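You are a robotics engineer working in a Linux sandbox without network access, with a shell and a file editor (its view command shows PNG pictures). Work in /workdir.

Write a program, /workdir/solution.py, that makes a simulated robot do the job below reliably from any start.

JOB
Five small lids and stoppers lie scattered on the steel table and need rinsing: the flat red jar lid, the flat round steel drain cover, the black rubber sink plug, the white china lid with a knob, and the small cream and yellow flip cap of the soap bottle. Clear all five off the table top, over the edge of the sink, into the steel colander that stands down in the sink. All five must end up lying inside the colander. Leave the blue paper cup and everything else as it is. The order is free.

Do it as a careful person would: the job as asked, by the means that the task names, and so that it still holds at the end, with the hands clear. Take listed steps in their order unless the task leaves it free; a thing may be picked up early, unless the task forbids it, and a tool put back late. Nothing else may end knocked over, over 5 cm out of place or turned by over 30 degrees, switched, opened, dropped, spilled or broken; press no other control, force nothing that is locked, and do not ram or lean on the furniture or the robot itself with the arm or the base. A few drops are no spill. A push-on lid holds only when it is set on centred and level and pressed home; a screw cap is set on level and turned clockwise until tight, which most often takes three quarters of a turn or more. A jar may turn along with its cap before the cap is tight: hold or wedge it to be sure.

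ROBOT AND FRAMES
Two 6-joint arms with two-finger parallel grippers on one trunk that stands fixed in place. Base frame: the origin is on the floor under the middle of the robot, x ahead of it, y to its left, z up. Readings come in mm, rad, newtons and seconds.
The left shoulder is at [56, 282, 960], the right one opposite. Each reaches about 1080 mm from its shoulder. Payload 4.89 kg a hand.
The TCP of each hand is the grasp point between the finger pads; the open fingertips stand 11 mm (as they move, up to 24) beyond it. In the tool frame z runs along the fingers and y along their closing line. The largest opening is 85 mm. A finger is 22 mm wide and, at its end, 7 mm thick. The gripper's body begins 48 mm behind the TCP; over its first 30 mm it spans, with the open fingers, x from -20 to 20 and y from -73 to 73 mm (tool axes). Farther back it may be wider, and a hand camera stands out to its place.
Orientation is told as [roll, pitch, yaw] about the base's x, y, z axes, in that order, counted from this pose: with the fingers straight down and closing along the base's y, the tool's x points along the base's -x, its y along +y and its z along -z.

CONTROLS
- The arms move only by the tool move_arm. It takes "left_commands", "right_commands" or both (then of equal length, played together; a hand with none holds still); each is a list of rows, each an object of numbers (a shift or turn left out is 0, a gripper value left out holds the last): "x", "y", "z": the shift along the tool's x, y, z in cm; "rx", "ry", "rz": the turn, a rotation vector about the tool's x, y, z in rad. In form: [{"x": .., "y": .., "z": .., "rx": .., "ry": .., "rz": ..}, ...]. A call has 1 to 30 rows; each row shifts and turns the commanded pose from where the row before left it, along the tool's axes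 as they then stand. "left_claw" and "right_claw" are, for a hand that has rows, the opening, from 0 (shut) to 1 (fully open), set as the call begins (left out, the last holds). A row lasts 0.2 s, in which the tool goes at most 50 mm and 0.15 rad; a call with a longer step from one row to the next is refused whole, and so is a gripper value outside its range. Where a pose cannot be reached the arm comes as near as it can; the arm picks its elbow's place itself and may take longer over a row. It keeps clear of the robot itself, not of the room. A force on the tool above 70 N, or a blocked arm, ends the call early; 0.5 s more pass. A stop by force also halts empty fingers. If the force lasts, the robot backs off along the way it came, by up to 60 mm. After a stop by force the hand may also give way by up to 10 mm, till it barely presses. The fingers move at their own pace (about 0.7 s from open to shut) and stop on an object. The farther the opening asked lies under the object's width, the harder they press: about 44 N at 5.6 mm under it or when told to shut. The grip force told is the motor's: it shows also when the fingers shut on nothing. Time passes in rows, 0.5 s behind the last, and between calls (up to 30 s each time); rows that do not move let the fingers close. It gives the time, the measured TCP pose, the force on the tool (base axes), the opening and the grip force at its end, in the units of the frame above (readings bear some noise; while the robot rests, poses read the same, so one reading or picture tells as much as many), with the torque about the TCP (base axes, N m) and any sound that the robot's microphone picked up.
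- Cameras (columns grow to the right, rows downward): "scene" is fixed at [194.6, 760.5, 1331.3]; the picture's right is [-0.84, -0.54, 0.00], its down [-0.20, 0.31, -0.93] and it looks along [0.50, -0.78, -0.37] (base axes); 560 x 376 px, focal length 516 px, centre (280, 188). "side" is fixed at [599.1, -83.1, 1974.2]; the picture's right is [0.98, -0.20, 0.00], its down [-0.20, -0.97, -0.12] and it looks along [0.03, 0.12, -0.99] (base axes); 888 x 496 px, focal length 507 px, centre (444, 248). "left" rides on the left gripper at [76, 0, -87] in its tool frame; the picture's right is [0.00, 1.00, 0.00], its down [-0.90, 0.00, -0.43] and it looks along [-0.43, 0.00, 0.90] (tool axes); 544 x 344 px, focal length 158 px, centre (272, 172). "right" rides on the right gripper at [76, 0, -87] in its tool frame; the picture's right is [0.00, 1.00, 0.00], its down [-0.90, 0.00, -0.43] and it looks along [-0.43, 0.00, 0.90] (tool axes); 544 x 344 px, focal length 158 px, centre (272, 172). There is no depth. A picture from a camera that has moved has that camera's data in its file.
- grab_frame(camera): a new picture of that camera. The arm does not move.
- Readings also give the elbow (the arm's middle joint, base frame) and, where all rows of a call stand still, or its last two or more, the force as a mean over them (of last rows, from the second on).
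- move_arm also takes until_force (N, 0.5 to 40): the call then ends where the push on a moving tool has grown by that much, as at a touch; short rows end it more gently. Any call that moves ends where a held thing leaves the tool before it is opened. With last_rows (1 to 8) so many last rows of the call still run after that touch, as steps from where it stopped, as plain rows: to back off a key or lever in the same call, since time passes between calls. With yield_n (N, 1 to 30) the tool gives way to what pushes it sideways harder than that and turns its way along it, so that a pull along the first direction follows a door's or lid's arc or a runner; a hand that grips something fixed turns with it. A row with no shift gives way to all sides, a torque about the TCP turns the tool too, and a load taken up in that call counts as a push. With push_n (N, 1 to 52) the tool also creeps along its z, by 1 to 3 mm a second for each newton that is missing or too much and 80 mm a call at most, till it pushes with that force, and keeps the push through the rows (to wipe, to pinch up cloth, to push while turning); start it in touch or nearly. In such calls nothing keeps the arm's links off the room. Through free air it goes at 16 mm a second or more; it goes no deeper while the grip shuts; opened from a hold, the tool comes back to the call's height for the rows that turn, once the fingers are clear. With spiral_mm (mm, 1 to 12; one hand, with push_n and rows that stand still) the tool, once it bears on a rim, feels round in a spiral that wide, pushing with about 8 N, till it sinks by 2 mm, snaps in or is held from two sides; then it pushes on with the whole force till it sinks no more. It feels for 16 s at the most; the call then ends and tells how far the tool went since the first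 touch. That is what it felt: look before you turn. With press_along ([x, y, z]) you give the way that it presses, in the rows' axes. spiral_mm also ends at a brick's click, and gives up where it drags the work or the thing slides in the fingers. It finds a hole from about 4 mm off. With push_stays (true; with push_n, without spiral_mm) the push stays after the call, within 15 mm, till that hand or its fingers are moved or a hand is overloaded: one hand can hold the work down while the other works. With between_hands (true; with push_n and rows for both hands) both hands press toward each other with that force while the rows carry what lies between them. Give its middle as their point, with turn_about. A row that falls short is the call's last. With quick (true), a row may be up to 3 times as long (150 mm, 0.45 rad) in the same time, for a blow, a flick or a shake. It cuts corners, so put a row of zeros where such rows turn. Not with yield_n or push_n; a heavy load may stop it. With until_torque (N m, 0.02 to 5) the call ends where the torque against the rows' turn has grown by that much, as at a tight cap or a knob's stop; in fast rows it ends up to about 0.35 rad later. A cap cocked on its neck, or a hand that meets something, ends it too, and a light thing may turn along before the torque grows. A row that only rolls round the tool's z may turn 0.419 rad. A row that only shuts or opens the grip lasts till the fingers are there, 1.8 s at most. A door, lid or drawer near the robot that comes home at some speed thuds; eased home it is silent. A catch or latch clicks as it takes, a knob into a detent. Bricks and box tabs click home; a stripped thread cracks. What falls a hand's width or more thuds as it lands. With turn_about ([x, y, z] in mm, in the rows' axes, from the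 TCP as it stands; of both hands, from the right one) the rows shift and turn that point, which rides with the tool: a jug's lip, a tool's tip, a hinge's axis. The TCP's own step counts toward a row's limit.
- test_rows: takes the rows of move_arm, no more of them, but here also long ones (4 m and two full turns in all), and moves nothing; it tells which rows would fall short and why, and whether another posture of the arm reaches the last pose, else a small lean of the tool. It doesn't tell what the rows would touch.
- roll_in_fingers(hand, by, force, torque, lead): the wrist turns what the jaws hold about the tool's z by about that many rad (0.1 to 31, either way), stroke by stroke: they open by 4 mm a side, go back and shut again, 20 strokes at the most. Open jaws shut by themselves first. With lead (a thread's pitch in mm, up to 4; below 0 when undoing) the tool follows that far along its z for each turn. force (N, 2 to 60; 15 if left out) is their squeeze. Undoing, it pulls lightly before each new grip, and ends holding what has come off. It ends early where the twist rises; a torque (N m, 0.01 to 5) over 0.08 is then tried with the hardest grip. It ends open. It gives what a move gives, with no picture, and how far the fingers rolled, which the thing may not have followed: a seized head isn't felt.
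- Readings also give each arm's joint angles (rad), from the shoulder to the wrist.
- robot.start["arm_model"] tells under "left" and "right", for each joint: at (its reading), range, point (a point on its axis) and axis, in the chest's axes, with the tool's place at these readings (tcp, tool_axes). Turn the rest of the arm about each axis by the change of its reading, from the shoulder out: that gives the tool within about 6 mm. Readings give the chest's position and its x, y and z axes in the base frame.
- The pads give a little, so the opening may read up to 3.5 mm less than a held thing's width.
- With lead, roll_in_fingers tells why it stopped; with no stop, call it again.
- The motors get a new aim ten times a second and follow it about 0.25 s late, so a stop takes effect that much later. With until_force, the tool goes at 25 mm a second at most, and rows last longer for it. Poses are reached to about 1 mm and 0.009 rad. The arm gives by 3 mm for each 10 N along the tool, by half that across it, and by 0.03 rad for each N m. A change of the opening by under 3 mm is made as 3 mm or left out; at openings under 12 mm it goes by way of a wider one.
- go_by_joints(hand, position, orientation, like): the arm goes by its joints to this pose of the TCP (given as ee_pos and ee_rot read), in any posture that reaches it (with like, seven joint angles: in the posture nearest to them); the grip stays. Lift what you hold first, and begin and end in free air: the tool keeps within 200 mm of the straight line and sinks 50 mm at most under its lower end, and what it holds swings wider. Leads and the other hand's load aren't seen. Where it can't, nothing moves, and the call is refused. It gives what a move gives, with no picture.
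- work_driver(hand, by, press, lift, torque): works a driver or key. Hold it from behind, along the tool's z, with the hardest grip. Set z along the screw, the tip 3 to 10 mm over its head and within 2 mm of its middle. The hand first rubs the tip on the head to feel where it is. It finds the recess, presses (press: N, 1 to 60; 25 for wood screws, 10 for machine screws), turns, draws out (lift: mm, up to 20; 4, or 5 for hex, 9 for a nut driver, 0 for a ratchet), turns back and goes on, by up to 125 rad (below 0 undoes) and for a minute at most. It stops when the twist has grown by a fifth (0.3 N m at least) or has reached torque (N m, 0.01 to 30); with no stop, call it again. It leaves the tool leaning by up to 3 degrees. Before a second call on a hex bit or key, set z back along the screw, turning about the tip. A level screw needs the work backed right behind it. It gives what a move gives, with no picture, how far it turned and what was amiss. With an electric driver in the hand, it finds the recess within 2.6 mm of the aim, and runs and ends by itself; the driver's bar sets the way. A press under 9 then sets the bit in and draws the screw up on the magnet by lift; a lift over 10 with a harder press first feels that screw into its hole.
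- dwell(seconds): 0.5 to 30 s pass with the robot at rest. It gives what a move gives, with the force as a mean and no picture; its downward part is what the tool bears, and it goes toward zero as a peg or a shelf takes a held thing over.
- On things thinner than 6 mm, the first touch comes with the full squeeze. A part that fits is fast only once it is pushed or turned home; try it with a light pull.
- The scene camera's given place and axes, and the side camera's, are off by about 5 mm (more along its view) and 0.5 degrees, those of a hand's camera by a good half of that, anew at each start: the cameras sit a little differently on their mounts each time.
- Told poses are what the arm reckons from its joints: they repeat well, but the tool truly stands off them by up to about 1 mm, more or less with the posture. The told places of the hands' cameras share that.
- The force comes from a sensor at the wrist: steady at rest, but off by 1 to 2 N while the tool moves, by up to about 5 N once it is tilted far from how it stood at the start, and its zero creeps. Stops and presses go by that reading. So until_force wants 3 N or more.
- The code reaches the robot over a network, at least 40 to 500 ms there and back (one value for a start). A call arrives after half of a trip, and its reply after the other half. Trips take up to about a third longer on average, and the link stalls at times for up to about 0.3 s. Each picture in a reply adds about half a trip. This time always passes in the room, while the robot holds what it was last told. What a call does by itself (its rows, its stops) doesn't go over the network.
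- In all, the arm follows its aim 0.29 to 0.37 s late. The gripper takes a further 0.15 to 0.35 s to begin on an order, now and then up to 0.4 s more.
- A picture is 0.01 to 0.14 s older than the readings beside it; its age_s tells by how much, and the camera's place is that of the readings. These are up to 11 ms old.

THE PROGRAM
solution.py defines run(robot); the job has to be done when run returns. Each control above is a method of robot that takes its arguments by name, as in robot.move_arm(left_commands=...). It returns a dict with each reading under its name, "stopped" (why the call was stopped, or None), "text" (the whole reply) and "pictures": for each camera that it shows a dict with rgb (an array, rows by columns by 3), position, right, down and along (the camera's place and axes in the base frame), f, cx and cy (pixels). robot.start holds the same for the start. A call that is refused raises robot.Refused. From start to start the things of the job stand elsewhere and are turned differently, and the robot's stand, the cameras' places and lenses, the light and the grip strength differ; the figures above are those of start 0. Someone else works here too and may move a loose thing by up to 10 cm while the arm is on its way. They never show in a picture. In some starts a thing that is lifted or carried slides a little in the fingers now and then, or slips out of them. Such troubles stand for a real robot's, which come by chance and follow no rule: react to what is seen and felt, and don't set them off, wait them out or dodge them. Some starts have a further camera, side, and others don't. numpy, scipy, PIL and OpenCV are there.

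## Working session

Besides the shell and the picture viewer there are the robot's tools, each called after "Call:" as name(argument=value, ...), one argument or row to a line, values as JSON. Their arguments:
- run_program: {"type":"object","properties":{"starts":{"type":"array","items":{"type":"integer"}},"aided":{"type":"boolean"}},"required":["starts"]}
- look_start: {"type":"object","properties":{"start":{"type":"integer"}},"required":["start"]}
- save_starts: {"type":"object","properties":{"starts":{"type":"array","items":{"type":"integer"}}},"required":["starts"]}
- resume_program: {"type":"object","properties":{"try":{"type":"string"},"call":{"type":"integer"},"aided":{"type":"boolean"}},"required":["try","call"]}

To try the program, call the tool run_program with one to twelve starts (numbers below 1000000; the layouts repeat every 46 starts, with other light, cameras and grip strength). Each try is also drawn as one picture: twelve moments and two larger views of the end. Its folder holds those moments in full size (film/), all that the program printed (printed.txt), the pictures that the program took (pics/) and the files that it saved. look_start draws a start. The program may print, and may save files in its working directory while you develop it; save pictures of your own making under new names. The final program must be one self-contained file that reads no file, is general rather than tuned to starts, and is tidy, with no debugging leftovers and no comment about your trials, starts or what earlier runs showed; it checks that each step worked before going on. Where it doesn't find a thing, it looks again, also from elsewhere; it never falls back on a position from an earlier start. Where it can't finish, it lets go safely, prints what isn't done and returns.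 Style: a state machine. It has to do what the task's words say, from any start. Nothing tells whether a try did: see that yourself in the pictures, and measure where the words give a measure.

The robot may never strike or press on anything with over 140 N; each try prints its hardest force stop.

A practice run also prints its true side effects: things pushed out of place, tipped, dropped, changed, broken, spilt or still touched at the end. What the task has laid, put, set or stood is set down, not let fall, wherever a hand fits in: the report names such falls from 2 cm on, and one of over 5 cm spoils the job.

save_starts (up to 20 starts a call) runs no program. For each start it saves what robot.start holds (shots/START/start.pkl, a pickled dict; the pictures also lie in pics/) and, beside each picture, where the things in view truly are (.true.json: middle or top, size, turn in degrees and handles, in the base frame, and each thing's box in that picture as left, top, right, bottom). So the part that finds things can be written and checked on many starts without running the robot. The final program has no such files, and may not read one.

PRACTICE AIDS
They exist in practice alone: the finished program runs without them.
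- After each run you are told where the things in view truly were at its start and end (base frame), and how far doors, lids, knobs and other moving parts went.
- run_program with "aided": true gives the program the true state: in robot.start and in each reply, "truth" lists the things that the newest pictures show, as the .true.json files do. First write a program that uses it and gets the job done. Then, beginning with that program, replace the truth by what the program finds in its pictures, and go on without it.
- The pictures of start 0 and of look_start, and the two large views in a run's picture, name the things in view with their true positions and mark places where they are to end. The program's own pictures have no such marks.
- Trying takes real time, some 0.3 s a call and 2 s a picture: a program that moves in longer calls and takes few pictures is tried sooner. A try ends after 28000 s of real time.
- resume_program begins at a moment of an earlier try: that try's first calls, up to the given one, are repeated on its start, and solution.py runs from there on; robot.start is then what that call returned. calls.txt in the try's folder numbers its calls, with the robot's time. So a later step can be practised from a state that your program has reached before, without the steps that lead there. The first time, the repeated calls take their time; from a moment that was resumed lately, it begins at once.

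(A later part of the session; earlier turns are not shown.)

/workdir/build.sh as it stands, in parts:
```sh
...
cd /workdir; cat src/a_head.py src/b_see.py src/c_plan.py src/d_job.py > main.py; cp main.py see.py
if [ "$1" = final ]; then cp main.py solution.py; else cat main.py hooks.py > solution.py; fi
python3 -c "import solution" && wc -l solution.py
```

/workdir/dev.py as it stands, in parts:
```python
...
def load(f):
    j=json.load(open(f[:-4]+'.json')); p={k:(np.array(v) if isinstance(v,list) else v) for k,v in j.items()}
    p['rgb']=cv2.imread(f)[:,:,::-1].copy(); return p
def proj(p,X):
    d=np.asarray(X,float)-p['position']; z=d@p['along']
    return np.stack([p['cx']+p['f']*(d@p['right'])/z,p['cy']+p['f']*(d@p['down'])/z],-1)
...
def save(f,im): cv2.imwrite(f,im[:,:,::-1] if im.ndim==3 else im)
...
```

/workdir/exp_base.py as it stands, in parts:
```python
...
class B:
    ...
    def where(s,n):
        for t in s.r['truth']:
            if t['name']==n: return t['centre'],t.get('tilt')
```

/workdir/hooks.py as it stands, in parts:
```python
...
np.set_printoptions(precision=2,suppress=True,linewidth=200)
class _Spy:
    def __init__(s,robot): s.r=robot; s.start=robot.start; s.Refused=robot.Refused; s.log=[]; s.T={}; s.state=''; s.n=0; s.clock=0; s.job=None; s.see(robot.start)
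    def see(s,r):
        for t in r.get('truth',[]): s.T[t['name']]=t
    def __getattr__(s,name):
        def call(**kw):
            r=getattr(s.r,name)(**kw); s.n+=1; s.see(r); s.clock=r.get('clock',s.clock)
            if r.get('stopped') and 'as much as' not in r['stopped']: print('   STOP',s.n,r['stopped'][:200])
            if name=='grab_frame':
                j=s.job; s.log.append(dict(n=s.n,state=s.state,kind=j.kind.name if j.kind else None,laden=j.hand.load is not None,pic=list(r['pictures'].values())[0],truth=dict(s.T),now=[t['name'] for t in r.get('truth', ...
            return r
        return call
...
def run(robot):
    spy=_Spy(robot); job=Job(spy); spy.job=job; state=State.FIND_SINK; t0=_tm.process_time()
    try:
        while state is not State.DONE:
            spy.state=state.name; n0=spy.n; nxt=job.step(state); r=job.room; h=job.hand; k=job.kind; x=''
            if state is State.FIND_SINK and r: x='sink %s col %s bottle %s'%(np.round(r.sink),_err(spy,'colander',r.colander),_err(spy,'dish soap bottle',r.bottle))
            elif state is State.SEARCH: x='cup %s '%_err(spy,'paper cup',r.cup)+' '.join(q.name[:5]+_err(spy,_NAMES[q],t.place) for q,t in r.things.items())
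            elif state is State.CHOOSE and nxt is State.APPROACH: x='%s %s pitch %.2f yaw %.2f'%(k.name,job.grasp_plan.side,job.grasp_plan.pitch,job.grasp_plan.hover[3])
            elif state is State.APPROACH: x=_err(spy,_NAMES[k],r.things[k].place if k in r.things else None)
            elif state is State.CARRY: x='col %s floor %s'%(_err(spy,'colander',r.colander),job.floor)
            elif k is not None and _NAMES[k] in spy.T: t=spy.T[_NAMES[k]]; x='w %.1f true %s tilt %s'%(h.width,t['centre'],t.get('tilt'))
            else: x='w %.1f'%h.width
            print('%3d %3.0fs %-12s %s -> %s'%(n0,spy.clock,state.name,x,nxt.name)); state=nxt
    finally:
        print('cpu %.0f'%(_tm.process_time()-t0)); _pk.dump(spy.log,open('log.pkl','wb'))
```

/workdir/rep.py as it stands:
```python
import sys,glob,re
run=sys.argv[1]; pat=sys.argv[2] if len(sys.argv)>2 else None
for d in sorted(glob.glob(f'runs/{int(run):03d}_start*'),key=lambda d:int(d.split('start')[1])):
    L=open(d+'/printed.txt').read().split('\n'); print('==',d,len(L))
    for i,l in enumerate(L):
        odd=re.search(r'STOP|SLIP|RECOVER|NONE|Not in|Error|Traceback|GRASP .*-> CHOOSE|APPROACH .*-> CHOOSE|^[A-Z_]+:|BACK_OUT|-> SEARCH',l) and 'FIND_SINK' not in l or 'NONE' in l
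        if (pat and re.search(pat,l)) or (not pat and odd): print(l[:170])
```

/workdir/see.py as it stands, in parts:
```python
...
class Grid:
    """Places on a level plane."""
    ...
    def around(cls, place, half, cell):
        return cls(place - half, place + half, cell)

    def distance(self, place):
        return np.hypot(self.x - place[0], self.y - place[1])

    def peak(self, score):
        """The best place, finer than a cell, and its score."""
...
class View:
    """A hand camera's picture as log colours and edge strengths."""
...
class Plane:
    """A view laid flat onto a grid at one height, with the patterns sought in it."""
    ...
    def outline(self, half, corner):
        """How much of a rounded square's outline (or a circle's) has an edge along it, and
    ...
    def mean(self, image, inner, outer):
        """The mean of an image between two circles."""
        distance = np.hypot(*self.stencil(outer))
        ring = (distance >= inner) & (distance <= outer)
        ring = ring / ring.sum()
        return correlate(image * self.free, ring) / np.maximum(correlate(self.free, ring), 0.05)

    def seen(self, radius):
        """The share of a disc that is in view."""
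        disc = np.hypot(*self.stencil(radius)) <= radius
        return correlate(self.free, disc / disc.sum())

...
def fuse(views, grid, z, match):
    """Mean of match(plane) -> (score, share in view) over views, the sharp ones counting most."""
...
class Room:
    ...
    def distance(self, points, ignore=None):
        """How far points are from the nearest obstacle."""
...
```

Call:
run_program(
  starts=[0,1,2,3,4,5,6,7],
  aided=true,
)

```text
start 0: the program ran to its end; ended at 268 s after 132 calls; force stops 0; side effects: none; picture: runs/009_start0/film.png
truly, at the start (base frame, mm): sink plug middle [722.0, 183.0, 918.0], turned 8.0 degrees; colander middle [774.0, -260.0, 775.0], turned 71.0 degrees; sugar bowl lid middle [616.0, 323.0, 922.0], turned 62.0 degrees; soap bottle cap middle [878.0, 50.0, 918.0], turned -90.0 degrees; red jar lid middle [618.0, 80.0, 907.0], turned -90.0 degrees; steel drain cover middle [868.0, 179.0, 907.0], turned -22.0 degrees; paper cup middle [818.0, 380.0, 947.0], turned -90.0 degrees
truly, at the end (base frame, mm): sink plug middle [757.0, -293.0, 756.0], turned -97.0 degrees; colander middle [774.0, -260.0, 775.0], turned 71.0 degrees; sugar bowl lid middle [760.0, -231.0, 762.0], turned 41.0 degrees; soap bottle cap middle [814.0, -270.0, 756.0], turned -143.0 degrees; red jar lid middle [806.0, -265.0, 738.0], turned -120.0 degrees; steel drain cover middle [760.0, -231.0, 738.0], turned 52.0 degrees; dish soap bottle middle [690.0, -553.0, 1029.0], turned 49.0 degrees; paper cup middle [818.0, 380.0, 947.0], turned -90.0 degrees
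truly, parts that move: tap spout turns from 0 (shut) to 140 (open) degrees: 0 at the start, 0 to 0 on the way, 0 at the end; soap bottle flip lid turns from 0 (shut) to 165 (open) degrees: 152 at the start, 148.5 to 152.1 on the way, 148.5 at the end; tap lever turns from 0 (shut) to 42 (open) degrees: 0 at the start, 0 to 0 on the way, 0 at the end; tap temperature knob turns from 0 (shut) to 90 (open) degrees: -0 at the start, -0 to -0 on the way, -0 at the end
SP        w 53.3 true [616.0, 78.0, 941.0] tilt 0 -> CARRY
 33  57s CARRY        col [ 776 -264]e[ 2 -4] floor [ 807.14 -265.35  758.76    0.01    0.18   -0.07] -> SET_DOWN
 35  74s SET_DOWN     w 66.7 true [805.0, -267.0, 738.0] tilt 0 -> CHOOSE
 40  74s CHOOSE       steel drain cover left pitch 0.07 yaw -0.13 -> APPROACH
 40  84s APPROACH     [864 181]e[-4  2] -> GRASP
 44  95s GRASP        w 48.5 true [866.0, 180.0, 940.0] tilt 0 -> BRING_NEARER
   STOP 51 stopped in row 8 (left hand): the held thing left the tool; the commanded pose is now the measured one
 50  98s BRING_NEARER w 0.0 true [678.0, 75.0, 907.0] tilt 0 -> RECOVER
   SLIP steel drain cover [620.8   73.3  968.9   -0.54   0.07  -0.03]
 52 105s RECOVER      w 84.7 true [678.0, 75.0, 907.0] tilt 0 -> CHOOSE
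 58 105s CHOOSE       steel drain cover right pitch 0.07 yaw 0.51 -> APPROACH
 58 116s APPROACH     [677  74]e[-1 -1] -> GRASP
 62 126s GRASP        w 48.7 true [677.0, 74.0, 939.0] tilt 0 -> CARRY
 68 132s CARRY        col [ 776 -264]e[ 2 -4] floor [ 760.05 -233.78  759.99    2.03    0.02    0.04] -> SET_DOWN
 71 149s SET_DOWN     w 62.4 true [760.0, -231.0, 738.0] tilt 0 -> CHOOSE
 76 149s CHOOSE       rubber sink plug right pitch 0.15 yaw 0.59 -> APPROACH
 76 154s APPROACH     [722 182]e[ 0 -1] -> GRASP
 79 165s GRASP        w 24.0 true [716.0, 179.0, 961.0] tilt 1 -> CARRY
 85 173s CARRY        col [ 776 -264]e[ 2 -4] floor [ 758.51 -294.75  782.26   -1.15    0.05   -0.17] -> SET_DOWN
 89 188s SET_DOWN     w 46.8 true [758.0, -290.0, 757.0] tilt 15 -> CHOOSE
 94 188s CHOOSE       china lid right pitch 0.22 yaw 0.79 -> APPROACH
 94 194s APPROACH     [616 322]e[ 0 -1] -> GRASP
 97 205s GRASP        w 19.2 true [609.0, 316.0, 967.0] tilt 1 -> CARRY
103 211s CARRY        col [ 776 -264]e[ 2 -4] floor [ 760.32 -232.22  795.74    0.4     0.16    0.08] -> SET_DOWN
106 225s SET_DOWN     w 37.9 true [761.0, -231.0, 762.0] tilt 6 -> CHOOSE
111 225s CHOOSE       soap bottle cap right pitch 0.30 yaw 0.98 -> APPROACH
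111 232s APPROACH     [876  46]e[-2 -4] -> GRASP
116 244s GRASP        w 29.5 true [869.0, 36.0, 973.0] tilt 5 -> CARRY
122 250s CARRY        col [ 776 -264]e[ 2 -4] floor [ 809.52 -270.14  765.1     0.23    0.28   -0.07] -> SET_DOWN
126 265s SET_DOWN     w 47.5 true [814.0, -270.0, 756.0] tilt 0 -> CHOOSE
131 265s CHOOSE       w 47.5 true [814.0, -270.0, 756.0] tilt 0 -> FINISH
All five lie in the colander.
131 268s FINISH       w 47.5 true [814.0, -270.0, 756.0] tilt 0 -> DONE
cpu 18

start 1: the program ran to its end; ended at 272 s after 139 calls; force stops 0; side effects: dish soap/cap is still touched; picture: runs/009_start1/film.png
truly, at the start (base frame, mm): sink plug middle [804.0, 190.0, 918.0], turned -105.0 degrees; colander middle [837.0, -194.0, 775.0], turned -27.0 degrees; sugar bowl lid middle [569.0, 246.0, 922.0], turned -1.0 degrees; soap bottle cap middle [963.0, 100.0, 918.0], turned -90.0 degrees; red jar lid middle [703.0, 130.0, 907.0], turned -90.0 degrees; steel drain cover middle [1005.0, 185.0, 907.0], turned 81.0 degrees
truly, at the end (base frame, mm): sink plug middle [824.0, -227.0, 756.0], turned 157.0 degrees; colander middle [837.0, -194.0, 775.0], turned -27.0 degrees; sugar bowl lid middle [817.0, -168.0, 763.0], turned -38.0 degrees; soap bottle cap middle [481.0, -299.0, 1219.0], turned 158.0 degrees; red jar lid middle [869.0, -193.0, 738.0], turned -121.0 degrees; steel drain cover middle [820.0, -165.0, 738.0], turned 137.0 degrees; soap bottle flip lid middle [448.0, -287.0, 1208.0], turned to 151.4 degrees (shut 0.0, open 165.0)
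truly, parts that move: tap spout turns from 0 (shut) to 140 (open) degrees: 0 at the start, 0 to 0 on the way, 0 at the end; tap lever turns from 0 (shut) to 42 (open) degrees: 0 at the start, 0 to 0 on the way, 0 at the end; soap bottle flip lid turns from 0 (shut) to 165 (open) degrees: 152 at the start, 151.3 to 152.1 on the way, 151.4 at the end; tap temperature knob turns from 0 (shut) to 90 (open) degrees: -0 at the start, -0 to -0 on the way, -0 at the end
5 -> APPROACH
 24  40s APPROACH     [701 128]e[-2 -2] -> GRASP
 27  50s GRASP        w 53.2 true [701.0, 129.0, 942.0] tilt 1 -> CARRY
 33  56s CARRY        col [ 837 -196]e[ 0 -2] floor [ 867.33 -197.2   757.97    0.01    0.2    -0.05] -> SET_DOWN
 36  72s SET_DOWN     w 67.2 true [868.0, -197.0, 738.0] tilt 0 -> CHOOSE
 41  72s CHOOSE       steel drain cover left pitch 0.37 yaw -0.10 -> APPROACH
 41  79s APPROACH     [1003  189]e[-2  4] -> GRASP
 44  90s GRASP        w 48.8 true [995.0, 190.0, 939.0] tilt 1 -> BRING_NEARER
 50 101s BRING_NEARER w 62.8 true [638.0, 106.0, 907.0] tilt 0 -> CHOOSE
 57 101s CHOOSE       steel drain cover right pitch 0.07 yaw 0.57 -> APPROACH
 57 110s APPROACH     [635 104]e[-3 -2] -> GRASP
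 61 119s GRASP        w 48.8 true [637.0, 104.0, 940.0] tilt 0 -> CARRY
 67 125s CARRY        col [ 837 -196]e[ 0 -2] floor [ 818.06 -165.05  760.33    1.99   -0.01    0.01] -> SET_DOWN
 70 140s SET_DOWN     w 62.4 true [820.0, -165.0, 738.0] tilt 0 -> CHOOSE
 75 140s CHOOSE       rubber sink plug right pitch 0.30 yaw 0.65 -> APPROACH
 75 145s APPROACH     [802 188]e[-2 -2] -> GRASP
 78 156s GRASP        w 24.4 true [794.0, 181.0, 962.0] tilt 1 -> CARRY
 84 163s CARRY        col [ 837 -196]e[ 0 -2] floor [ 825.61 -231.47  786.09   -1.12    0.12   -0.22] -> SET_DOWN
 88 177s SET_DOWN     w 46.0 true [825.0, -226.0, 757.0] tilt 15 -> CHOOSE
 93 177s CHOOSE       china lid right pitch -0.00 yaw 0.76 -> APPROACH
 93 182s APPROACH     [567 244]e[-2 -2] -> GRASP
 96 193s GRASP        w 19.2 true [569.0, 246.0, 962.0] tilt 0 -> CARRY
102 198s CARRY        col [ 837 -196]e[ 0 -2] floor [ 812.   -167.9   794.92    0.11    0.01   -0.  ] -> SET_DOWN
105 211s SET_DOWN     w 38.4 true [817.0, -168.0, 763.0] tilt 8 -> CHOOSE
110 211s CHOOSE       soap bottle cap left pitch 0.30 yaw -0.80 -> APPROACH
110 220s APPROACH     [965  98]e[ 2 -2] -> GRASP
114 232s GRASP        w 32.8 true [960.0, 101.0, 978.0] tilt 34 -> BRING_NEARER
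120 242s BRING_NEARER w 48.4 true [643.0, 100.0, 924.0] tilt 34 -> CHOOSE
126 242s CHOOSE       soap bottle cap right pitch 0.07 yaw 1.87 -> APPROACH
126 250s APPROACH     [644  97]e[ 1 -3] -> GRASP
130 262s GRASP        w 29.2 true [645.0, 95.0, 978.0] tilt 33 -> CARRY
CARRY: the colander is not in sight
136 268s CARRY        col [ 837 -196]e[ 0 -2] floor [ 861.17 -177.59  763.89   -1.45    0.18    0.05] -> FINISH
Not in the colander: soap bottle cap
138 272s FINISH       w 28.9 true [481.0, -299.0, 1219.0] tilt 34 -> DONE
cpu 17

start 2: the program ran to its end; ended at 266 s after 141 calls; force stops 0; side effects: none; picture: runs/009_start2/film.png
truly, at the start (base frame, mm): sink plug middle [719.0, 266.0, 918.0], turned -29.0 degrees; colander middle [805.0, -185.0, 775.0], turned 177.0 degrees; sugar bowl lid middle [592.0, 334.0, 922.0], turned 178.0 degrees; soap bottle cap middle [838.0, 100.0, 918.0], turned -90.0 degrees; red jar lid middle [578.0, 130.0, 907.0], turned -90.0 degrees; steel drain cover middle [856.0, 187.0, 907.0], turned -78.0 degrees; paper cup middle [778.0, 430.0, 947.0], turned -90.0 degrees; soap bottle flip lid middle [838.0, 64.0, 927.0], turned to 152.0 degrees (shut 0.0, open 165.0); dish soap bottle middle [674.0, -495.0, 1029.0], turned 60.0 degrees
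truly, at the end (base frame, mm): sink plug middle [788.0, -210.0, 754.0], turned -147.0 degrees; colander middle [802.0, -180.0, 775.0], turned 177.0 degrees; sugar bowl lid middle [780.0, -153.0, 764.0], turned 150.0 degrees; soap bottle cap middle [839.0, -184.0, 760.0], turned -128.0 degrees; red jar lid middle [834.0, -174.0, 738.0], turned -122.0 degrees; steel drain cover middle [787.0, -150.0, 738.0], turned -40.0 degrees; dish soap bottle middle [674.0, -495.0, 1029.0], turned 60.0 degrees; paper cup middle [778.0, 430.0, 947.0], turned -90.0 degrees
truly, parts that move: soap bottle flip lid turns from 0 (shut) to 165 (open) degrees: 152 at the start, 152 to 152.1 on the way, 152.1 at the end; tap spout turns from 0 (shut) to 140 (open) degrees: 0 at the start, 0 to 0 on the way, 0 at the end; tap lever turns from 0 (shut) to 42 (open) degrees: 0 at the start, 0 to 0 on the way, 0 at the end; tap temperature knob turns from 0 (shut) to 90 (open) degrees: -0 at the start, -0 to -0 on the way, -0 at the end
08 yaw -0.02 -> APPROACH
 40  77s APPROACH     [858 188]e[2 1] -> GRASP
 43  86s GRASP        w 48.0 true [858.0, 188.0, 940.0] tilt 0 -> BRING_NEARER
 49  95s BRING_NEARER w 62.1 true [638.0, 107.0, 907.0] tilt 0 -> CHOOSE
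 55  95s CHOOSE       steel drain cover right pitch 0.07 yaw 0.57 -> APPROACH
 55 104s APPROACH     [638 107]e[0 0] -> GRASP
 59 114s GRASP        w 48.8 true [636.0, 106.0, 941.0] tilt 0 -> CARRY
 65 119s CARRY        col [ 801 -179]e[-4  6] floor [ 786.75 -148.16  758.45    1.86   -0.05    0.05] -> SET_DOWN
 68 134s SET_DOWN     w 62.1 true [789.0, -152.0, 738.0] tilt 0 -> CHOOSE
 73 134s CHOOSE       rubber sink plug right pitch 0.30 yaw 0.66 -> APPROACH
 73 139s APPROACH     [718 265]e[-1 -1] -> GRASP
 76 149s GRASP        w 24.3 true [708.0, 256.0, 961.0] tilt 0 -> CARRY
 82 157s CARRY        col [ 801 -179]e[-3  3] floor [ 785.41 -213.46  786.19   -1.25    0.08   -0.25] -> SET_DOWN
 86 172s SET_DOWN     w 46.1 true [789.0, -213.0, 755.0] tilt 10 -> CHOOSE
 91 172s CHOOSE       china lid right pitch 0.22 yaw 0.81 -> APPROACH
 91 178s APPROACH     [591 333]e[-1 -1] -> GRASP
 94 188s GRASP        w 12.5 true [584.0, 323.0, 927.0] tilt 7 -> CARRY
   STOP 101 stopped in row 1 (right hand): the held thing left the tool; the commanded pose is now the measured one
100 190s CARRY        col [ 801 -179]e[-3  4] floor [ 781.47 -150.2   795.06    0.54    0.15    0.09] -> RECOVER
   SLIP china lid [584.1  322.   994.1    0.8    0.16   0.16]
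102 197s RECOVER      w 84.8 true [585.0, 324.0, 922.0] tilt 0 -> CHOOSE
108 197s CHOOSE       china lid right pitch 0.15 yaw 0.91 -> APPROACH
108 200s APPROACH     [584 323]e[-1 -1] -> GRASP
110 210s GRASP        w 19.5 true [581.0, 318.0, 968.0] tilt 0 -> CARRY
116 215s CARRY        col [ 801 -179]e[-3  4] floor [ 779.35 -152.11  794.36    0.16    0.13    0.02] -> SET_DOWN
119 229s SET_DOWN     w 38.4 true [787.0, -152.0, 762.0] tilt 6 -> CHOOSE
124 229s CHOOSE       soap bottle cap right pitch 0.30 yaw 1.25 -> APPROACH
124 234s APPROACH     [837  95]e[-1 -5] -> GRASP
127 245s GRASP        w 28.8 true [834.0, 83.0, 973.0] tilt 0 -> CARRY
133 247s CARRY        col [ 801 -179]e[-1  1] floor [ 835.86 -181.45  764.57    0.59    0.21    0.02] -> SET_DOWN
135 262s SET_DOWN     w 47.7 true [839.0, -184.0, 760.0] tilt 22 -> CHOOSE
140 262s CHOOSE       w 47.7 true [839.0, -184.0, 760.0] tilt 22 -> FINISH
All five lie in the colander.
140 266s FINISH       w 47.7 true [839.0, -184.0, 760.0] tilt 22 -> DONE
cpu 15

start 3: the program ran to its end; ended at 360 s after 165 calls; force stops 0; side effects: none; picture: runs/009_start3/film.png
truly, at the start (base frame, mm): sink plug middle [1052.0, 246.0, 918.0], turned 42.0 degrees; colander middle [866.0, -266.0, 775.0], turned -79.0 degrees; sugar bowl lid middle [571.0, 394.0, 922.0], turned -119.0 degrees; soap bottle cap middle [947.0, 50.0, 918.0], turned -90.0 degrees; red jar lid middle [687.0, 80.0, 907.0], turned -90.0 degrees; steel drain cover middle [849.0, 247.0, 907.0], turned -76.0 degrees; paper cup middle [887.0, 380.0, 947.0], turned -90.0 degrees
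truly, at the end (base frame, mm): sink plug middle [838.0, -260.0, 753.0], turned -2.0 degrees; colander middle [866.0, -265.0, 775.0], turned -79.0 degrees; sugar bowl lid middle [894.0, -238.0, 770.0], turned -152.0 degrees; soap bottle cap middle [855.0, -296.0, 763.0], turned -127.0 degrees; red jar lid middle [892.0, -247.0, 738.0], turned -75.0 degrees; steel drain cover middle [883.0, -296.0, 741.0], turned -176.0 degrees; can opener crank middle [353.0, 943.0, 1017.0], turned to 0.0 degrees (shut 0.0, open 360.0); dish soap bottle middle [772.0, -556.0, 1029.0], turned 143.0 degrees
truly, parts that move: can opener crank turns from 0 (shut) to 360 (open) degrees: 0 at the start, 0 to 0 on the way, 0 at the end; tap spout turns from 0 (shut) to 140 (open) degrees: 0 at the start, 0 to 0 on the way, 0 at the end; soap bottle flip lid turns from 0 (shut) to 165 (open) degrees: 152 at the start, 151.4 to 152.2 on the way, 151.4 at the end; tap lever turns from 0 (shut) to 42 (open) degrees: 0 at the start, 0 to 0 on the way, 0 at the end; tap temperature knob turns from 0 (shut) to 90 (open) degrees: -0 at the start, -0 to -0 on the way, -0 at the end
141.1  964.8   -0.34   0.07  -0.02]
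 53 112s RECOVER      w 85.1 true [774.0, 169.0, 907.0] tilt 0 -> CHOOSE
 59 112s CHOOSE       steel drain cover right pitch 0.22 yaw 0.54 -> APPROACH
 59 124s APPROACH     [773 171]e[-1  2] -> GRASP
 63 136s GRASP        w 48.8 true [767.0, 168.0, 940.0] tilt 0 -> CARRY
 69 142s CARRY        col [ 874 -265]e[8 1] floor [ 880.42 -297.38  760.47   -1.2     0.2    -0.22] -> SET_DOWN
 72 160s SET_DOWN     w 62.3 true [882.0, -297.0, 741.0] tilt 7 -> CHOOSE
 77 160s CHOOSE       rubber sink plug left pitch 0.53 yaw -0.14 -> APPROACH
 77 171s APPROACH     [1058  245]e[ 6 -1] -> GRASP
 81 183s GRASP        w 23.9 true [1029.0, 249.0, 962.0] tilt 0 -> BRING_NEARER
 87 195s BRING_NEARER w 45.5 true [638.0, 64.0, 918.0] tilt 0 -> CHOOSE
 93 195s CHOOSE       rubber sink plug right pitch -0.00 yaw 0.51 -> APPROACH
 93 204s APPROACH     [637  66]e[-1  2] -> GRASP
 97 216s GRASP        w 23.9 true [636.0, 66.0, 961.0] tilt 1 -> CARRY
103 222s CARRY        col [ 874 -265]e[8 1] floor [ 835.23 -257.68  786.04    0.17    0.09   -0.02] -> SET_DOWN
106 238s SET_DOWN     w 45.5 true [837.0, -260.0, 753.0] tilt 7 -> CHOOSE
111 238s CHOOSE       china lid right pitch 0.30 yaw 0.97 -> APPROACH
111 244s APPROACH     [569 397]e[-2  3] -> GRASP
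114 256s GRASP        w 19.6 true [560.0, 385.0, 968.0] tilt 1 -> CARRY
120 264s CARRY        col [ 874 -265]e[8 1] floor [ 893.64 -234.74  797.65    0.23    0.32    0.01] -> SET_DOWN
124 279s SET_DOWN     w 38.4 true [895.0, -238.0, 770.0] tilt 6 -> CHOOSE
129 279s CHOOSE       soap bottle cap left pitch 0.45 yaw -0.99 -> APPROACH
129 289s APPROACH     [948  44]e[ 1 -6] -> CHOOSE
133 289s CHOOSE       soap bottle cap left pitch 0.37 yaw -0.96 -> APPROACH
133 291s APPROACH     [948  41]e[ 1 -9] -> GRASP
135 303s GRASP        w 29.2 true [933.0, 62.0, 972.0] tilt 1 -> BRING_NEARER
141 314s BRING_NEARER w 48.8 true [638.0, 64.0, 919.0] tilt 0 -> CHOOSE
147 314s CHOOSE       soap bottle cap right pitch 0.07 yaw -0.69 -> APPROACH
147 324s APPROACH     [640  66]e[2 2] -> GRASP
151 336s GRASP        w 28.8 true [637.0, 69.0, 971.0] tilt 0 -> CARRY
157 340s CARRY        col [ 874 -265]e[8 0] floor [ 851.81 -294.32  773.76   -1.87    0.13   -0.08] -> SET_DOWN
159 356s SET_DOWN     w 48.3 true [855.0, -296.0, 763.0] tilt 9 -> CHOOSE
164 356s CHOOSE       w 48.3 true [855.0, -296.0, 763.0] tilt 9 -> FINISH
All five lie in the colander.
164 360s FINISH       w 48.3 true [855.0, -296.0, 763.0] tilt 9 -> DONE
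cpu 19

start 4: the program ran to its end; ended at 345 s after 176 calls; force stops 0; side effects: none; picture: runs/009_start4/film.png
truly, at the start (base frame, mm): sink plug middle [641.0, 268.0, 918.0], turned 28.0 degrees; colander middle [816.0, -215.0, 775.0], turned -149.0 degrees; sugar bowl lid middle [710.0, 473.0, 922.0], turned -19.0 degrees; soap bottle cap middle [956.0, 100.0, 918.0], turned -90.0 degrees; red jar lid middle [696.0, 130.0, 907.0], turned -90.0 degrees; steel drain cover middle [899.0, 141.0, 907.0], turned 100.0 degrees; paper cup middle [896.0, 430.0, 947.0], turned -90.0 degrees
truly, at the end (base frame, mm): sink plug middle [796.0, -242.0, 754.0], turned -25.0 degrees; colander middle [816.0, -216.0, 775.0], turned -149.0 degrees; sugar bowl lid middle [853.0, -224.0, 766.0], turned -94.0 degrees; soap bottle cap middle [815.0, -179.0, 756.0], turned 50.0 degrees; red jar lid middle [849.0, -214.0, 738.0], turned -128.0 degrees; steel drain cover middle [799.0, -187.0, 738.0], turned 164.0 degrees; dish soap bottle middle [609.0, -516.0, 1029.0], turned -163.0 degrees
truly, parts that move: tap spout turns from 0 (shut) to 140 (open) degrees: 0 at the start, 0 to 0 on the way, 0 at the end; tap lever turns from 0 (shut) to 42 (open) degrees: 0 at the start, 0 to 0 on the way, 0 at the end; soap bottle flip lid turns from 0 (shut) to 165 (open) degrees: 152 at the start, 150 to 152.1 on the way, 150 at the end; tap temperature knob turns from 0 (shut) to 90 (open) degrees: -0 at the start, -0 to -0 on the way, -0 at the end
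0, 109.0, 939.0] tilt 0 -> CARRY
 65 121s CARRY        col [ 819 -216]e[ 2 -1] floor [ 799.66 -188.06  760.29    2.01   -0.02    0.03] -> SET_DOWN
 67 136s SET_DOWN     w 62.3 true [799.0, -191.0, 738.0] tilt 0 -> CHOOSE
 72 136s CHOOSE       rubber sink plug right pitch 0.15 yaw 0.72 -> APPROACH
 72 141s APPROACH     [706 320]e[0 4] -> CHOOSE
 75 141s CHOOSE       rubber sink plug left pitch -0.00 yaw 0.05 -> APPROACH
 75 150s APPROACH     [703 317]e[-3  1] -> GRASP
 79 160s GRASP        w 24.7 true [707.0, 317.0, 962.0] tilt 1 -> BRING_NEARER
 85 169s BRING_NEARER w 46.4 true [642.0, 109.0, 918.0] tilt 0 -> CHOOSE
 91 169s CHOOSE       rubber sink plug right pitch -0.00 yaw 0.57 -> APPROACH
 91 176s APPROACH     [642 111]e[0 2] -> GRASP
 94 187s GRASP        w 24.7 true [641.0, 111.0, 961.0] tilt 1 -> CARRY
100 192s CARRY        col [ 819 -216]e[ 2 -1] floor [ 798.99 -245.14  782.47    0.14    0.     -0.02] -> SET_DOWN
103 207s SET_DOWN     w 46.4 true [797.0, -243.0, 754.0] tilt 9 -> CHOOSE
108 207s CHOOSE       china lid left pitch -0.00 yaw 0.29 -> APPROACH
108 214s APPROACH     [707 473]e[-3  0] -> GRASP
112 224s GRASP        w 19.8 true [710.0, 474.0, 967.0] tilt 0 -> BRING_NEARER
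118 234s BRING_NEARER w 38.4 true [641.0, 109.0, 922.0] tilt 0 -> CHOOSE
124 234s CHOOSE       china lid right pitch -0.00 yaw 0.57 -> APPROACH
124 243s APPROACH     [639 112]e[-2  3] -> GRASP
128 253s GRASP        w 19.8 true [638.0, 112.0, 966.0] tilt 1 -> CARRY
134 260s CARRY        col [ 819 -216]e[3 0] floor [ 848.08 -225.69  789.77    0.11    0.14    0.05] -> SET_DOWN
137 274s SET_DOWN     w 38.4 true [852.0, -222.0, 765.0] tilt 9 -> CHOOSE
142 274s CHOOSE       soap bottle cap left pitch 0.30 yaw -0.90 -> APPROACH
142 283s APPROACH     [952 104]e[-4  4] -> GRASP
146 294s GRASP        w 29.6 true [946.0, 112.0, 971.0] tilt 0 -> BRING_NEARER
152 303s BRING_NEARER w 48.3 true [644.0, 108.0, 919.0] tilt 0 -> CHOOSE
158 303s CHOOSE       soap bottle cap right pitch 0.07 yaw -0.73 -> APPROACH
158 312s APPROACH     [644 112]e[0 4] -> GRASP
162 323s GRASP        w 29.3 true [644.0, 111.0, 971.0] tilt 0 -> CARRY
168 327s CARRY        col [ 819 -216]e[3 0] floor [ 815.45 -180.65  766.78    1.28    0.04    0.06] -> SET_DOWN
170 342s SET_DOWN     w 48.6 true [815.0, -179.0, 756.0] tilt 3 -> CHOOSE
175 342s CHOOSE       w 48.6 true [815.0, -179.0, 756.0] tilt 3 -> FINISH
All five lie in the colander.
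175 345s FINISH       w 48.6 true [815.0, -179.0, 756.0] tilt 3 -> DONE
cpu 16

start 5: the program ran to its end; ended at 92 s after 53 calls; force stops 0; side effects: drain cover is still touched; picture: runs/009_start5/film.png
truly, at the start (base frame, mm): sink plug middle [990.0, 281.0, 918.0], turned 127.0 degrees; colander middle [832.0, -275.0, 775.0], turned -175.0 degrees; sugar bowl lid middle [669.0, 488.0, 922.0], turned -160.0 degrees; soap bottle cap middle [865.0, 100.0, 918.0], turned -90.0 degrees; red jar lid middle [605.0, 130.0, 907.0], turned -90.0 degrees; steel drain cover middle [653.0, 49.0, 907.0], turned 105.0 degrees; paper cup middle [805.0, 430.0, 947.0], turned -90.0 degrees; soap bottle flip lid middle [865.0, 64.0, 927.0], turned to 152.0 degrees (shut 0.0, open 165.0)
truly, at the end (base frame, mm): sink plug middle [990.0, 281.0, 918.0], turned 127.0 degrees; colander middle [832.0, -275.0, 775.0], turned -175.0 degrees; sugar bowl lid middle [669.0, 488.0, 922.0], turned -160.0 degrees; soap bottle cap middle [865.0, 100.0, 918.0], turned -90.0 degrees; red jar lid middle [859.0, -290.0, 738.0], turned -108.0 degrees; steel drain cover middle [474.0, -300.0, 1205.0], turned 78.0 degrees; dish soap bottle middle [696.0, -484.0, 1029.0], turned 88.0 degrees; paper cup middle [805.0, 430.0, 947.0], turned -90.0 degrees
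truly, parts that move: soap bottle flip lid turns from 0 (shut) to 165 (open) degrees: 152 at the start, 152 to 152 on the way, 152 at the end; tap spout turns from 0 (shut) to 140 (open) degrees: 0 at the start, 0 to 0 on the way, 0 at the end; tap lever turns from 0 (shut) to 42 (open) degrees: 0 at the start, 0 to 0 on the way, 0 at the end; tap temperature knob turns from 0 (shut) to 90 (open) degrees: -0 at the start, -0 to -0 on the way, -0 at the end
  0  14s FIND_SINK    sink [ 847. -238.] col [ 834 -282]e[ 2 -7] bottle [ 708 -484]e[12  0] -> SEARCH
 13  29s SEARCH       cup [802 428]e[-3 -2] red j[603 129]e[-2 -1] rubbe[987 279]e[-3 -2] china[666 486]e[-3 -2] soap [862 101]e[-3  1] steel[651  52]e[-2  3] -> CHOOSE
 24  29s CHOOSE       red jar lid right pitch 0.07 yaw 0.62 -> APPROACH
 24  40s APPROACH     [609 132]e[4 2] -> GRASP
 27  50s GRASP        w 52.7 true [602.0, 128.0, 941.0] tilt 0 -> CARRY
 33  56s CARRY        col [ 834 -282]e[ 2 -7] floor [ 867.44 -283.08  763.11    0.32    0.01   -0.31] -> SET_DOWN
 36  72s SET_DOWN     w 67.6 true [859.0, -290.0, 738.0] tilt 0 -> CHOOSE
 41  72s CHOOSE       steel drain cover right pitch 0.07 yaw 0.50 -> APPROACH
 41  76s APPROACH     [656  52]e[3 3] -> GRASP
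 44  86s GRASP        w 48.0 true [649.0, 49.0, 938.0] tilt 1 -> CARRY
CARRY: the colander is not in sight
 50  89s CARRY        col [ 834 -282]e[ 2 -7] floor [ 807.33 -284.37  764.01   -0.05   -0.21   -0.29] -> FINISH
Not in the colander: steel drain cover, rubber sink plug, china lid, soap bottle cap
 52  92s FINISH       w 48.0 true [474.0, -299.0, 1204.0] tilt 5 -> DONE
cpu 9

start 6: the program ran to its end; ended at 234 s after 123 calls; force stops 0; side effects: dish soap/cap is still touched; picture: runs/009_start6/film.png
truly, at the start (base frame, mm): sink plug middle [874.0, 186.0, 918.0], turned -165.0 degrees; colander middle [740.0, -378.0, 775.0], turned 31.0 degrees; sugar bowl lid middle [611.0, 220.0, 922.0], turned -139.0 degrees; soap bottle cap middle [804.0, 0.0, 918.0], turned -90.0 degrees; red jar lid middle [544.0, 30.0, 907.0], turned -90.0 degrees; steel drain cover middle [587.0, -82.0, 907.0], turned 5.0 degrees; paper cup middle [744.0, 330.0, 947.0], turned -90.0 degrees; tap spout middle [932.0, -364.0, 1200.0], turned to 0.0 degrees (shut 0.0, open 140.0); dish soap bottle middle [594.0, -592.0, 1029.0], turned -86.0 degrees; soap bottle flip lid middle [804.0, -36.0, 927.0], turned to 152.0 degrees (shut 0.0, open 165.0); tap lever middle [947.0, -355.0, 1003.0], turned to 0.0 degrees (shut 0.0, open 42.0); tap temperature knob middle [958.0, -403.0, 1003.0], turned to -0.0 degrees (shut 0.0, open 90.0)
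truly, at the end (base frame, mm): sink plug middle [723.0, -351.0, 756.0], turned 94.0 degrees; colander middle [740.0, -378.0, 775.0], turned 31.0 degrees; sugar bowl lid middle [772.0, -396.0, 765.0], turned -177.0 degrees; soap bottle cap middle [480.0, -299.0, 1212.0], turned -173.0 degrees; red jar lid middle [768.0, -393.0, 738.0], turned -120.0 degrees; steel drain cover middle [726.0, -356.0, 738.0], turned 97.0 degrees; soap bottle flip lid middle [445.0, -303.0, 1223.0], turned to 152.1 degrees (shut 0.0, open 165.0); dish soap bottle middle [594.0, -592.0, 1029.0], turned -86.0 degrees; paper cup middle [744.0, 330.0, 947.0], turned -90.0 degrees; can opener head middle [395.0, 893.0, 917.0], slid to -0.0 (shut 0.0, open 100.0)
truly, parts that move: tap spout turns from 0 (shut) to 140 (open) degrees: 0 at the start, 0 to 0 on the way, 0 at the end; soap bottle flip lid turns from 0 (shut) to 165 (open) degrees: 152 at the start, 152 to 152.1 on the way, 152.1 at the end; tap lever turns from 0 (shut) to 42 (open) degrees: 0 at the start, 0 to 0 on the way, 0 at the end; tap temperature knob turns from 0 (shut) to 90 (open) degrees: -0 at the start, -0 to -0 on the way, -0 at the end; can opener head slides from 0 (shut) to 100 (open) mm: -0 at the start, -0 to -0 on the way, -0 at the end
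6. -337.] col [ 744 -382]e[ 4 -4] bottle [ 603 -599]e[ 9 -7] -> SEARCH
 13  28s SEARCH       cup [746 328]e[ 2 -2] red j[547  27]e[ 3 -3] rubbe[877 185]e[ 3 -1] china[614 218]e[ 3 -2] soap [807   0]e[3 0] steel[588 -82]e[1 0] -> CHOOSE
 24  28s CHOOSE       red jar lid right pitch 0.07 yaw 0.54 -> APPROACH
 24  40s APPROACH     [544  31]e[0 1] -> GRASP
 27  50s GRASP        w 53.1 true [543.0, 30.0, 941.0] tilt 0 -> CARRY
 33  55s CARRY        col [ 744 -382]e[ 4 -4] floor [ 775.   -389.78  760.92   -0.02    0.06   -0.26] -> SET_DOWN
 36  71s SET_DOWN     w 66.7 true [768.0, -393.0, 738.0] tilt 0 -> CHOOSE
 41  71s CHOOSE       steel drain cover right pitch 0.07 yaw 0.35 -> APPROACH
 41  75s APPROACH     [588 -80]e[1 2] -> GRASP
 44  84s GRASP        w 48.3 true [584.0, -82.0, 940.0] tilt 0 -> CARRY
 50  88s CARRY        col [ 744 -382]e[ 4 -4] floor [ 724.54 -351.89  760.52    1.93   -0.1    -0.09] -> SET_DOWN
 52 104s SET_DOWN     w 62.3 true [726.0, -357.0, 738.0] tilt 0 -> CHOOSE
 57 104s CHOOSE       rubber sink plug left pitch -0.00 yaw -0.12 -> APPROACH
 57 112s APPROACH     [877 185]e[ 3 -1] -> GRASP
 60 123s GRASP        w 23.9 true [873.0, 185.0, 962.0] tilt 0 -> BRING_NEARER
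 66 133s BRING_NEARER w 45.5 true [588.0, 10.0, 918.0] tilt 0 -> CHOOSE
 72 133s CHOOSE       rubber sink plug right pitch -0.00 yaw 0.48 -> APPROACH
 72 141s APPROACH     [589  11]e[1 1] -> GRASP
 76 152s GRASP        w 23.7 true [587.0, 11.0, 961.0] tilt 0 -> CARRY
 82 157s CARRY        col [ 744 -382]e[ 4 -4] floor [ 726.54 -349.55  784.19   -0.71   -0.05   -0.1 ] -> SET_DOWN
 85 171s SET_DOWN     w 46.5 true [724.0, -351.0, 755.0] tilt 0 -> CHOOSE
 90 171s CHOOSE       china lid right pitch -0.00 yaw 0.70 -> APPROACH
 90 177s APPROACH     [611 222]e[0 2] -> GRASP
 93 187s GRASP        w 19.6 true [609.0, 222.0, 966.0] tilt 0 -> CARRY
 99 194s CARRY        col [ 744 -382]e[ 4 -4] floor [ 775.83 -386.25  791.4     0.03    0.04   -0.2 ] -> SET_DOWN
103 208s SET_DOWN     w 38.4 true [772.0, -396.0, 765.0] tilt 3 -> CHOOSE
108 208s CHOOSE       soap bottle cap right pitch 0.07 yaw 1.46 -> APPROACH
108 216s APPROACH     [803   0]e[-1  0] -> GRASP
113 226s GRASP        w 29.7 true [802.0, -3.0, 971.0] tilt 1 -> CARRY
CARRY: the colander is not in sight
119 231s CARRY        col [ 744 -382]e[ 4 -4] floor [ 718.86 -394.29  765.73    0.17   -0.1    -0.28] -> FINISH
Not in the colander: soap bottle cap
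122 234s FINISH       w 29.7 true [480.0, -299.0, 1212.0] tilt 4 -> DONE
cpu 17

start 7: the program ran to its end; ended at 223 s after 115 calls; force stops 0; side effects: none; picture: runs/009_start7/film.png
truly, at the start (base frame, mm): sink plug middle [626.0, 201.0, 918.0], turned 107.0 degrees; colander middle [781.0, -376.0, 775.0], turned -98.0 degrees; sugar bowl lid middle [509.0, 128.0, 922.0], turned 136.0 degrees; soap bottle cap middle [775.0, 0.0, 918.0], turned -90.0 degrees; red jar lid middle [515.0, 30.0, 907.0], turned -90.0 degrees; steel drain cover middle [543.0, -86.0, 907.0], turned -103.0 degrees; soap bottle flip lid middle [775.0, -36.0, 927.0], turned to 152.0 degrees (shut 0.0, open 165.0); dish soap bottle middle [562.0, -577.0, 1029.0], turned -83.0 degrees; tap spout middle [932.0, -364.0, 1200.0], turned to 0.0 degrees (shut 0.0, open 140.0); paper cup middle [715.0, 330.0, 947.0], turned -90.0 degrees; tap lever middle [947.0, -355.0, 1003.0], turned to 0.0 degrees (shut 0.0, open 42.0)
truly, at the end (base frame, mm): sink plug middle [755.0, -387.0, 753.0], turned 78.0 degrees; colander middle [782.0, -376.0, 775.0], turned -97.0 degrees; sugar bowl lid middle [813.0, -383.0, 765.0], turned 127.0 degrees; soap bottle cap middle [778.0, -413.0, 774.0], turned -93.0 degrees; red jar lid middle [814.0, -384.0, 738.0], turned -136.0 degrees; steel drain cover middle [779.0, -345.0, 738.0], turned -27.0 degrees; dish soap bottle middle [562.0, -577.0, 1029.0], turned -83.0 degrees; paper cup middle [715.0, 330.0, 947.0], turned -90.0 degrees; can opener head middle [395.0, 893.0, 917.0], slid to -0.0 (shut 0.0, open 100.0)
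truly, parts that move: soap bottle flip lid turns from 0 (shut) to 165 (open) degrees: 152 at the start, 152 to 152.1 on the way, 152.1 at the end; tap spout turns from 0 (shut) to 140 (open) degrees: 0 at the start, 0 to 0 on the way, 0 at the end; tap lever turns from 0 (shut) to 42 (open) degrees: 0 at the start, 0 to 0 on the way, 0 at the end; can opener head slides from 0 (shut) to 100 (open) mm: -0 at the start, -0 to -0 on the way, -0 at the end; tap temperature knob turns from 0 (shut) to 90 (open) degrees: -0 at the start, -0 to -0 on the way, -0 at the end
  0  15s FIND_SINK    sink [ 748. -338.] col [ 791 -379]e[10 -3] bottle [ 569 -591]e[  7 -14] -> SEARCH
 13  28s SEARCH       cup [716 334]e[1 4] red j[516  31]e[1 1] rubbe[627 203]e[1 2] china[510 130]e[1 2] soap [776   2]e[1 2] steel[541 -84]e[-2  2] -> CHOOSE
 24  28s CHOOSE       red jar lid right pitch 0.07 yaw 0.57 -> APPROACH
 24  41s APPROACH     [516  32]e[1 2] -> GRASP
 27  50s GRASP        w 53.2 true [512.0, 29.0, 940.0] tilt 0 -> CARRY
 33  57s CARRY        col [ 791 -379]e[10 -3] floor [ 821.56 -387.18  758.15   -0.17    0.11   -0.09] -> SET_DOWN
 36  72s SET_DOWN     w 66.8 true [812.0, -388.0, 738.0] tilt 0 -> CHOOSE
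 41  72s CHOOSE       steel drain cover right pitch 0.07 yaw 0.38 -> APPROACH
 41  77s APPROACH     [545 -85]e[2 1] -> GRASP
 44  87s GRASP        w 47.9 true [540.0, -85.0, 940.0] tilt 0 -> CARRY
 50  90s CARRY        col [ 791 -379]e[ 9 -2] floor [ 782.05 -345.68  759.18    1.7    -0.03    0.07] -> SET_DOWN
 52 106s SET_DOWN     w 61.9 true [781.0, -348.0, 738.0] tilt 0 -> CHOOSE
 57 106s CHOOSE       rubber sink plug right pitch -0.00 yaw 0.67 -> APPROACH
 57 114s APPROACH     [628 202]e[2 1] -> GRASP
 62 124s GRASP        w 24.1 true [625.0, 201.0, 961.0] tilt 0 -> CARRY
 68 132s CARRY        col [ 791 -379]e[ 9 -2] floor [ 758.35 -386.99  780.65    0.03   -0.04   -0.14] -> SET_DOWN
 72 146s SET_DOWN     w 46.5 true [755.0, -389.0, 753.0] tilt 7 -> CHOOSE
 77 146s CHOOSE       china lid right pitch -0.00 yaw 0.69 -> APPROACH
 77 152s APPROACH     [511 130]e[2 2] -> GRASP
 80 162s GRASP        w 19.6 true [508.0, 129.0, 966.0] tilt 0 -> CARRY
 86 169s CARRY        col [ 791 -379]e[ 9 -2] floor [ 819.8  -386.91  789.58    0.45    0.11   -0.08] -> SET_DOWN
 89 182s SET_DOWN     w 38.1 true [813.0, -388.0, 767.0] tilt 11 -> CHOOSE
 94 182s CHOOSE       soap bottle cap right pitch 0.07 yaw 1.37 -> APPROACH
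 94 190s APPROACH     [774  -1]e[-1 -1] -> GRASP
 99 200s GRASP        w 29.0 true [774.0, -5.0, 971.0] tilt 0 -> CARRY
105 206s CARRY        col [ 791 -379]e[ 9 -2] floor [ 787.71 -408.68  765.24    1.23   -0.02   -0.15] -> SET_DOWN
109 220s SET_DOWN     w 47.9 true [778.0, -413.0, 774.0] tilt 14 -> CHOOSE
114 220s CHOOSE       w 47.9 true [778.0, -413.0, 774.0] tilt 14 -> FINISH
All five lie in the colander.
114 223s FINISH       w 47.9 true [778.0, -413.0, 774.0] tilt 14 -> DONE
cpu 17
```

```bash
cd /workdir && python3 rep.py 9
```

```text
== runs/009_start0 39
   STOP 51 stopped in row 8 (left hand): the held thing left the tool; the commanded pose is now the measured one
 50  98s BRING_NEARER w 0.0 true [678.0, 75.0, 907.0] tilt 0 -> RECOVER
   SLIP steel drain cover [620.8   73.3  968.9   -0.54   0.07  -0.03]
 52 105s RECOVER      w 84.7 true [678.0, 75.0, 907.0] tilt 0 -> CHOOSE
== runs/009_start1 39
CARRY: the colander is not in sight
Not in the colander: soap bottle cap
== runs/009_start2 43
   STOP 101 stopped in row 1 (right hand): the held thing left the tool; the commanded pose is now the measured one
100 190s CARRY        col [ 801 -179]e[-3  4] floor [ 781.47 -150.2   795.06    0.54    0.15    0.09] -> RECOVER
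   SLIP china lid [584.1  322.   994.1    0.8    0.16   0.16]
102 197s RECOVER      w 84.8 true [585.0, 324.0, 922.0] tilt 0 -> CHOOSE
== runs/009_start3 49
   STOP 52 stopped in row 5 (left hand): the held thing left the tool; the commanded pose is now the measured one
 51 105s BRING_NEARER w 0.0 true [774.0, 169.0, 907.0] tilt 0 -> RECOVER
   SLIP steel drain cover [730.8  141.1  964.8   -0.34   0.07  -0.02]
 53 112s RECOVER      w 85.1 true [774.0, 169.0, 907.0] tilt 0 -> CHOOSE
129 289s APPROACH     [948  44]e[ 1 -6] -> CHOOSE
== runs/009_start4 50
 72 141s APPROACH     [706 320]e[0 4] -> CHOOSE
== runs/009_start5 16
CARRY: the colander is not in sight
Not in the colander: steel drain cover, rubber sink plug, china lid, soap bottle cap
== runs/009_start6 35
CARRY: the colander is not in sight
Not in the colander: soap bottle cap
== runs/009_start7 32
```

```bash
cd /workdir && python3 - <<'EOF'
s=open('hooks.py').read()
s=s.replace("class _Spy:","import builtins as _b\n_out=[]\ndef print(*a): _out.append(' '.join(map(str,a)))\nclass _Spy:")
s=s.replace("_pk.dump(spy.log,open('log.pkl','wb'))","_pk.dump(spy.log,open('log.pkl','wb')); open('trace.txt','w').write('\\n'.join(_out))")
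open('hooks.py','w').write(s)
s=open('rep.py').read().replace("d+'/printed.txt'","d+'/trace.txt'")
open('rep.py','w').write(s)
EOF
cat > t_col.py <<'EOF'
from dev import *; from see import *
import sys
ims=[]
for d in sorted(glob.glob('runs/009_start*')):
    out=''
    for e in pickle.load(open(d+'/log.pkl','rb')):
        if e['state']=='CARRY':
            v=View(e['pic'],True); g=Grid.around(e['sink'],240,2); c=np.array(e['truth']['colander']['centre'][:2])
            p=Plane(v,g,836); s,seen=p.outline(116,116); sc=fuse([v],g,836,lambda p:p.outline(116,116))
            near=g.distance(c)<12; q,val=g.peak(np.where(near,s,-1)); q2,v2=g.peak(np.where(~near&(g.distance(e['sink'])<130),s,-1))
            out+=' | %.2f/%.2f seen %.2f %s'%(val,v2,seen[near].mean(),np.round(q-c))
            if sc[near].max()<.55:
                im=e['pic']['rgb'].copy(); im[v.free<.5]//=2; t=np.linspace(0,6.3,60)
                for u in proj(e['pic'],np.c_[c[0]+116*np.cos(t),c[1]+116*np.sin(t),t*0+836]): cv2.circle(im,(int(u[0]),int(u[1])),1,(255,0,0))
                ims.append(im)
    print(d[-2:],out)
ims=(ims+[ims[0]*0]*6)[:6]
save('tmp/a.png',np.vstack([np.hstack(ims[:3]),np.hstack(ims[3:])]))
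EOF
python3 t_col.py
```

```text
t0  | 0.63/0.46 seen 0.62 [-2.  4.] | 0.61/0.46 seen 0.58 [-1. -3.] | 0.53/0.39 seen 0.53 [-6.  1.] | 0.58/0.37 seen 0.65 [-3.  2.] | 0.59/0.42 seen 0.49 [-3.  3.]
t1  | 0.56/0.39 seen 0.61 [-1.  4.] | 0.61/0.41 seen 0.56 [4. 1.] | 0.48/0.36 seen 0.50 [1. 1.] | 0.60/0.30 seen 0.58 [-2.  4.] | 0.43/0.36 seen 0.52 [2. 4.]
t2  | 0.66/0.48 seen 0.59 [1. 4.] | 0.67/0.46 seen 0.55 [5. 3.] | 0.58/0.41 seen 0.51 [4. 1.] | 0.71/0.40 seen 0.62 [1. 6.] | 0.62/0.44 seen 0.50 [-1.  5.]
t3  | 0.70/0.51 seen 0.57 [-0.  4.] | 0.59/0.57 seen 0.55 [ 7. -4.] | 0.61/0.52 seen 0.56 [7. 5.] | 0.62/0.47 seen 0.51 [3. 4.] | 0.65/0.55 seen 0.58 [ 5. -5.]
t4  | 0.74/0.48 seen 0.61 [-1.  7.] | 0.69/0.40 seen 0.58 [2. 2.] | 0.67/0.42 seen 0.58 [0. 7.] | 0.74/0.46 seen 0.63 [-2.  8.] | 0.70/0.43 seen 0.58 [2. 0.]
t5  | 0.65/0.42 seen 0.60 [ 4. -3.] | 0.40/0.34 seen 0.36 [ 5. -5.]
t6  | 0.62/0.44 seen 0.62 [ 6. -4.] | 0.61/0.46 seen 0.68 [1. 0.] | 0.65/0.47 seen 0.58 [ 0. -6.] | 0.63/0.47 seen 0.64 [ 7. -4.] | 0.46/0.36 seen 0.44 [ 6. -4.]
t7  | 0.64/0.47 seen 0.57 [ 5. -5.] | 0.72/0.51 seen 0.67 [3. 4.] | 0.62/0.41 seen 0.52 [ 5. -4.] | 0.62/0.43 seen 0.65 [ 7. -1.] | 0.68/0.48 seen 0.53 [5. 3.]
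```

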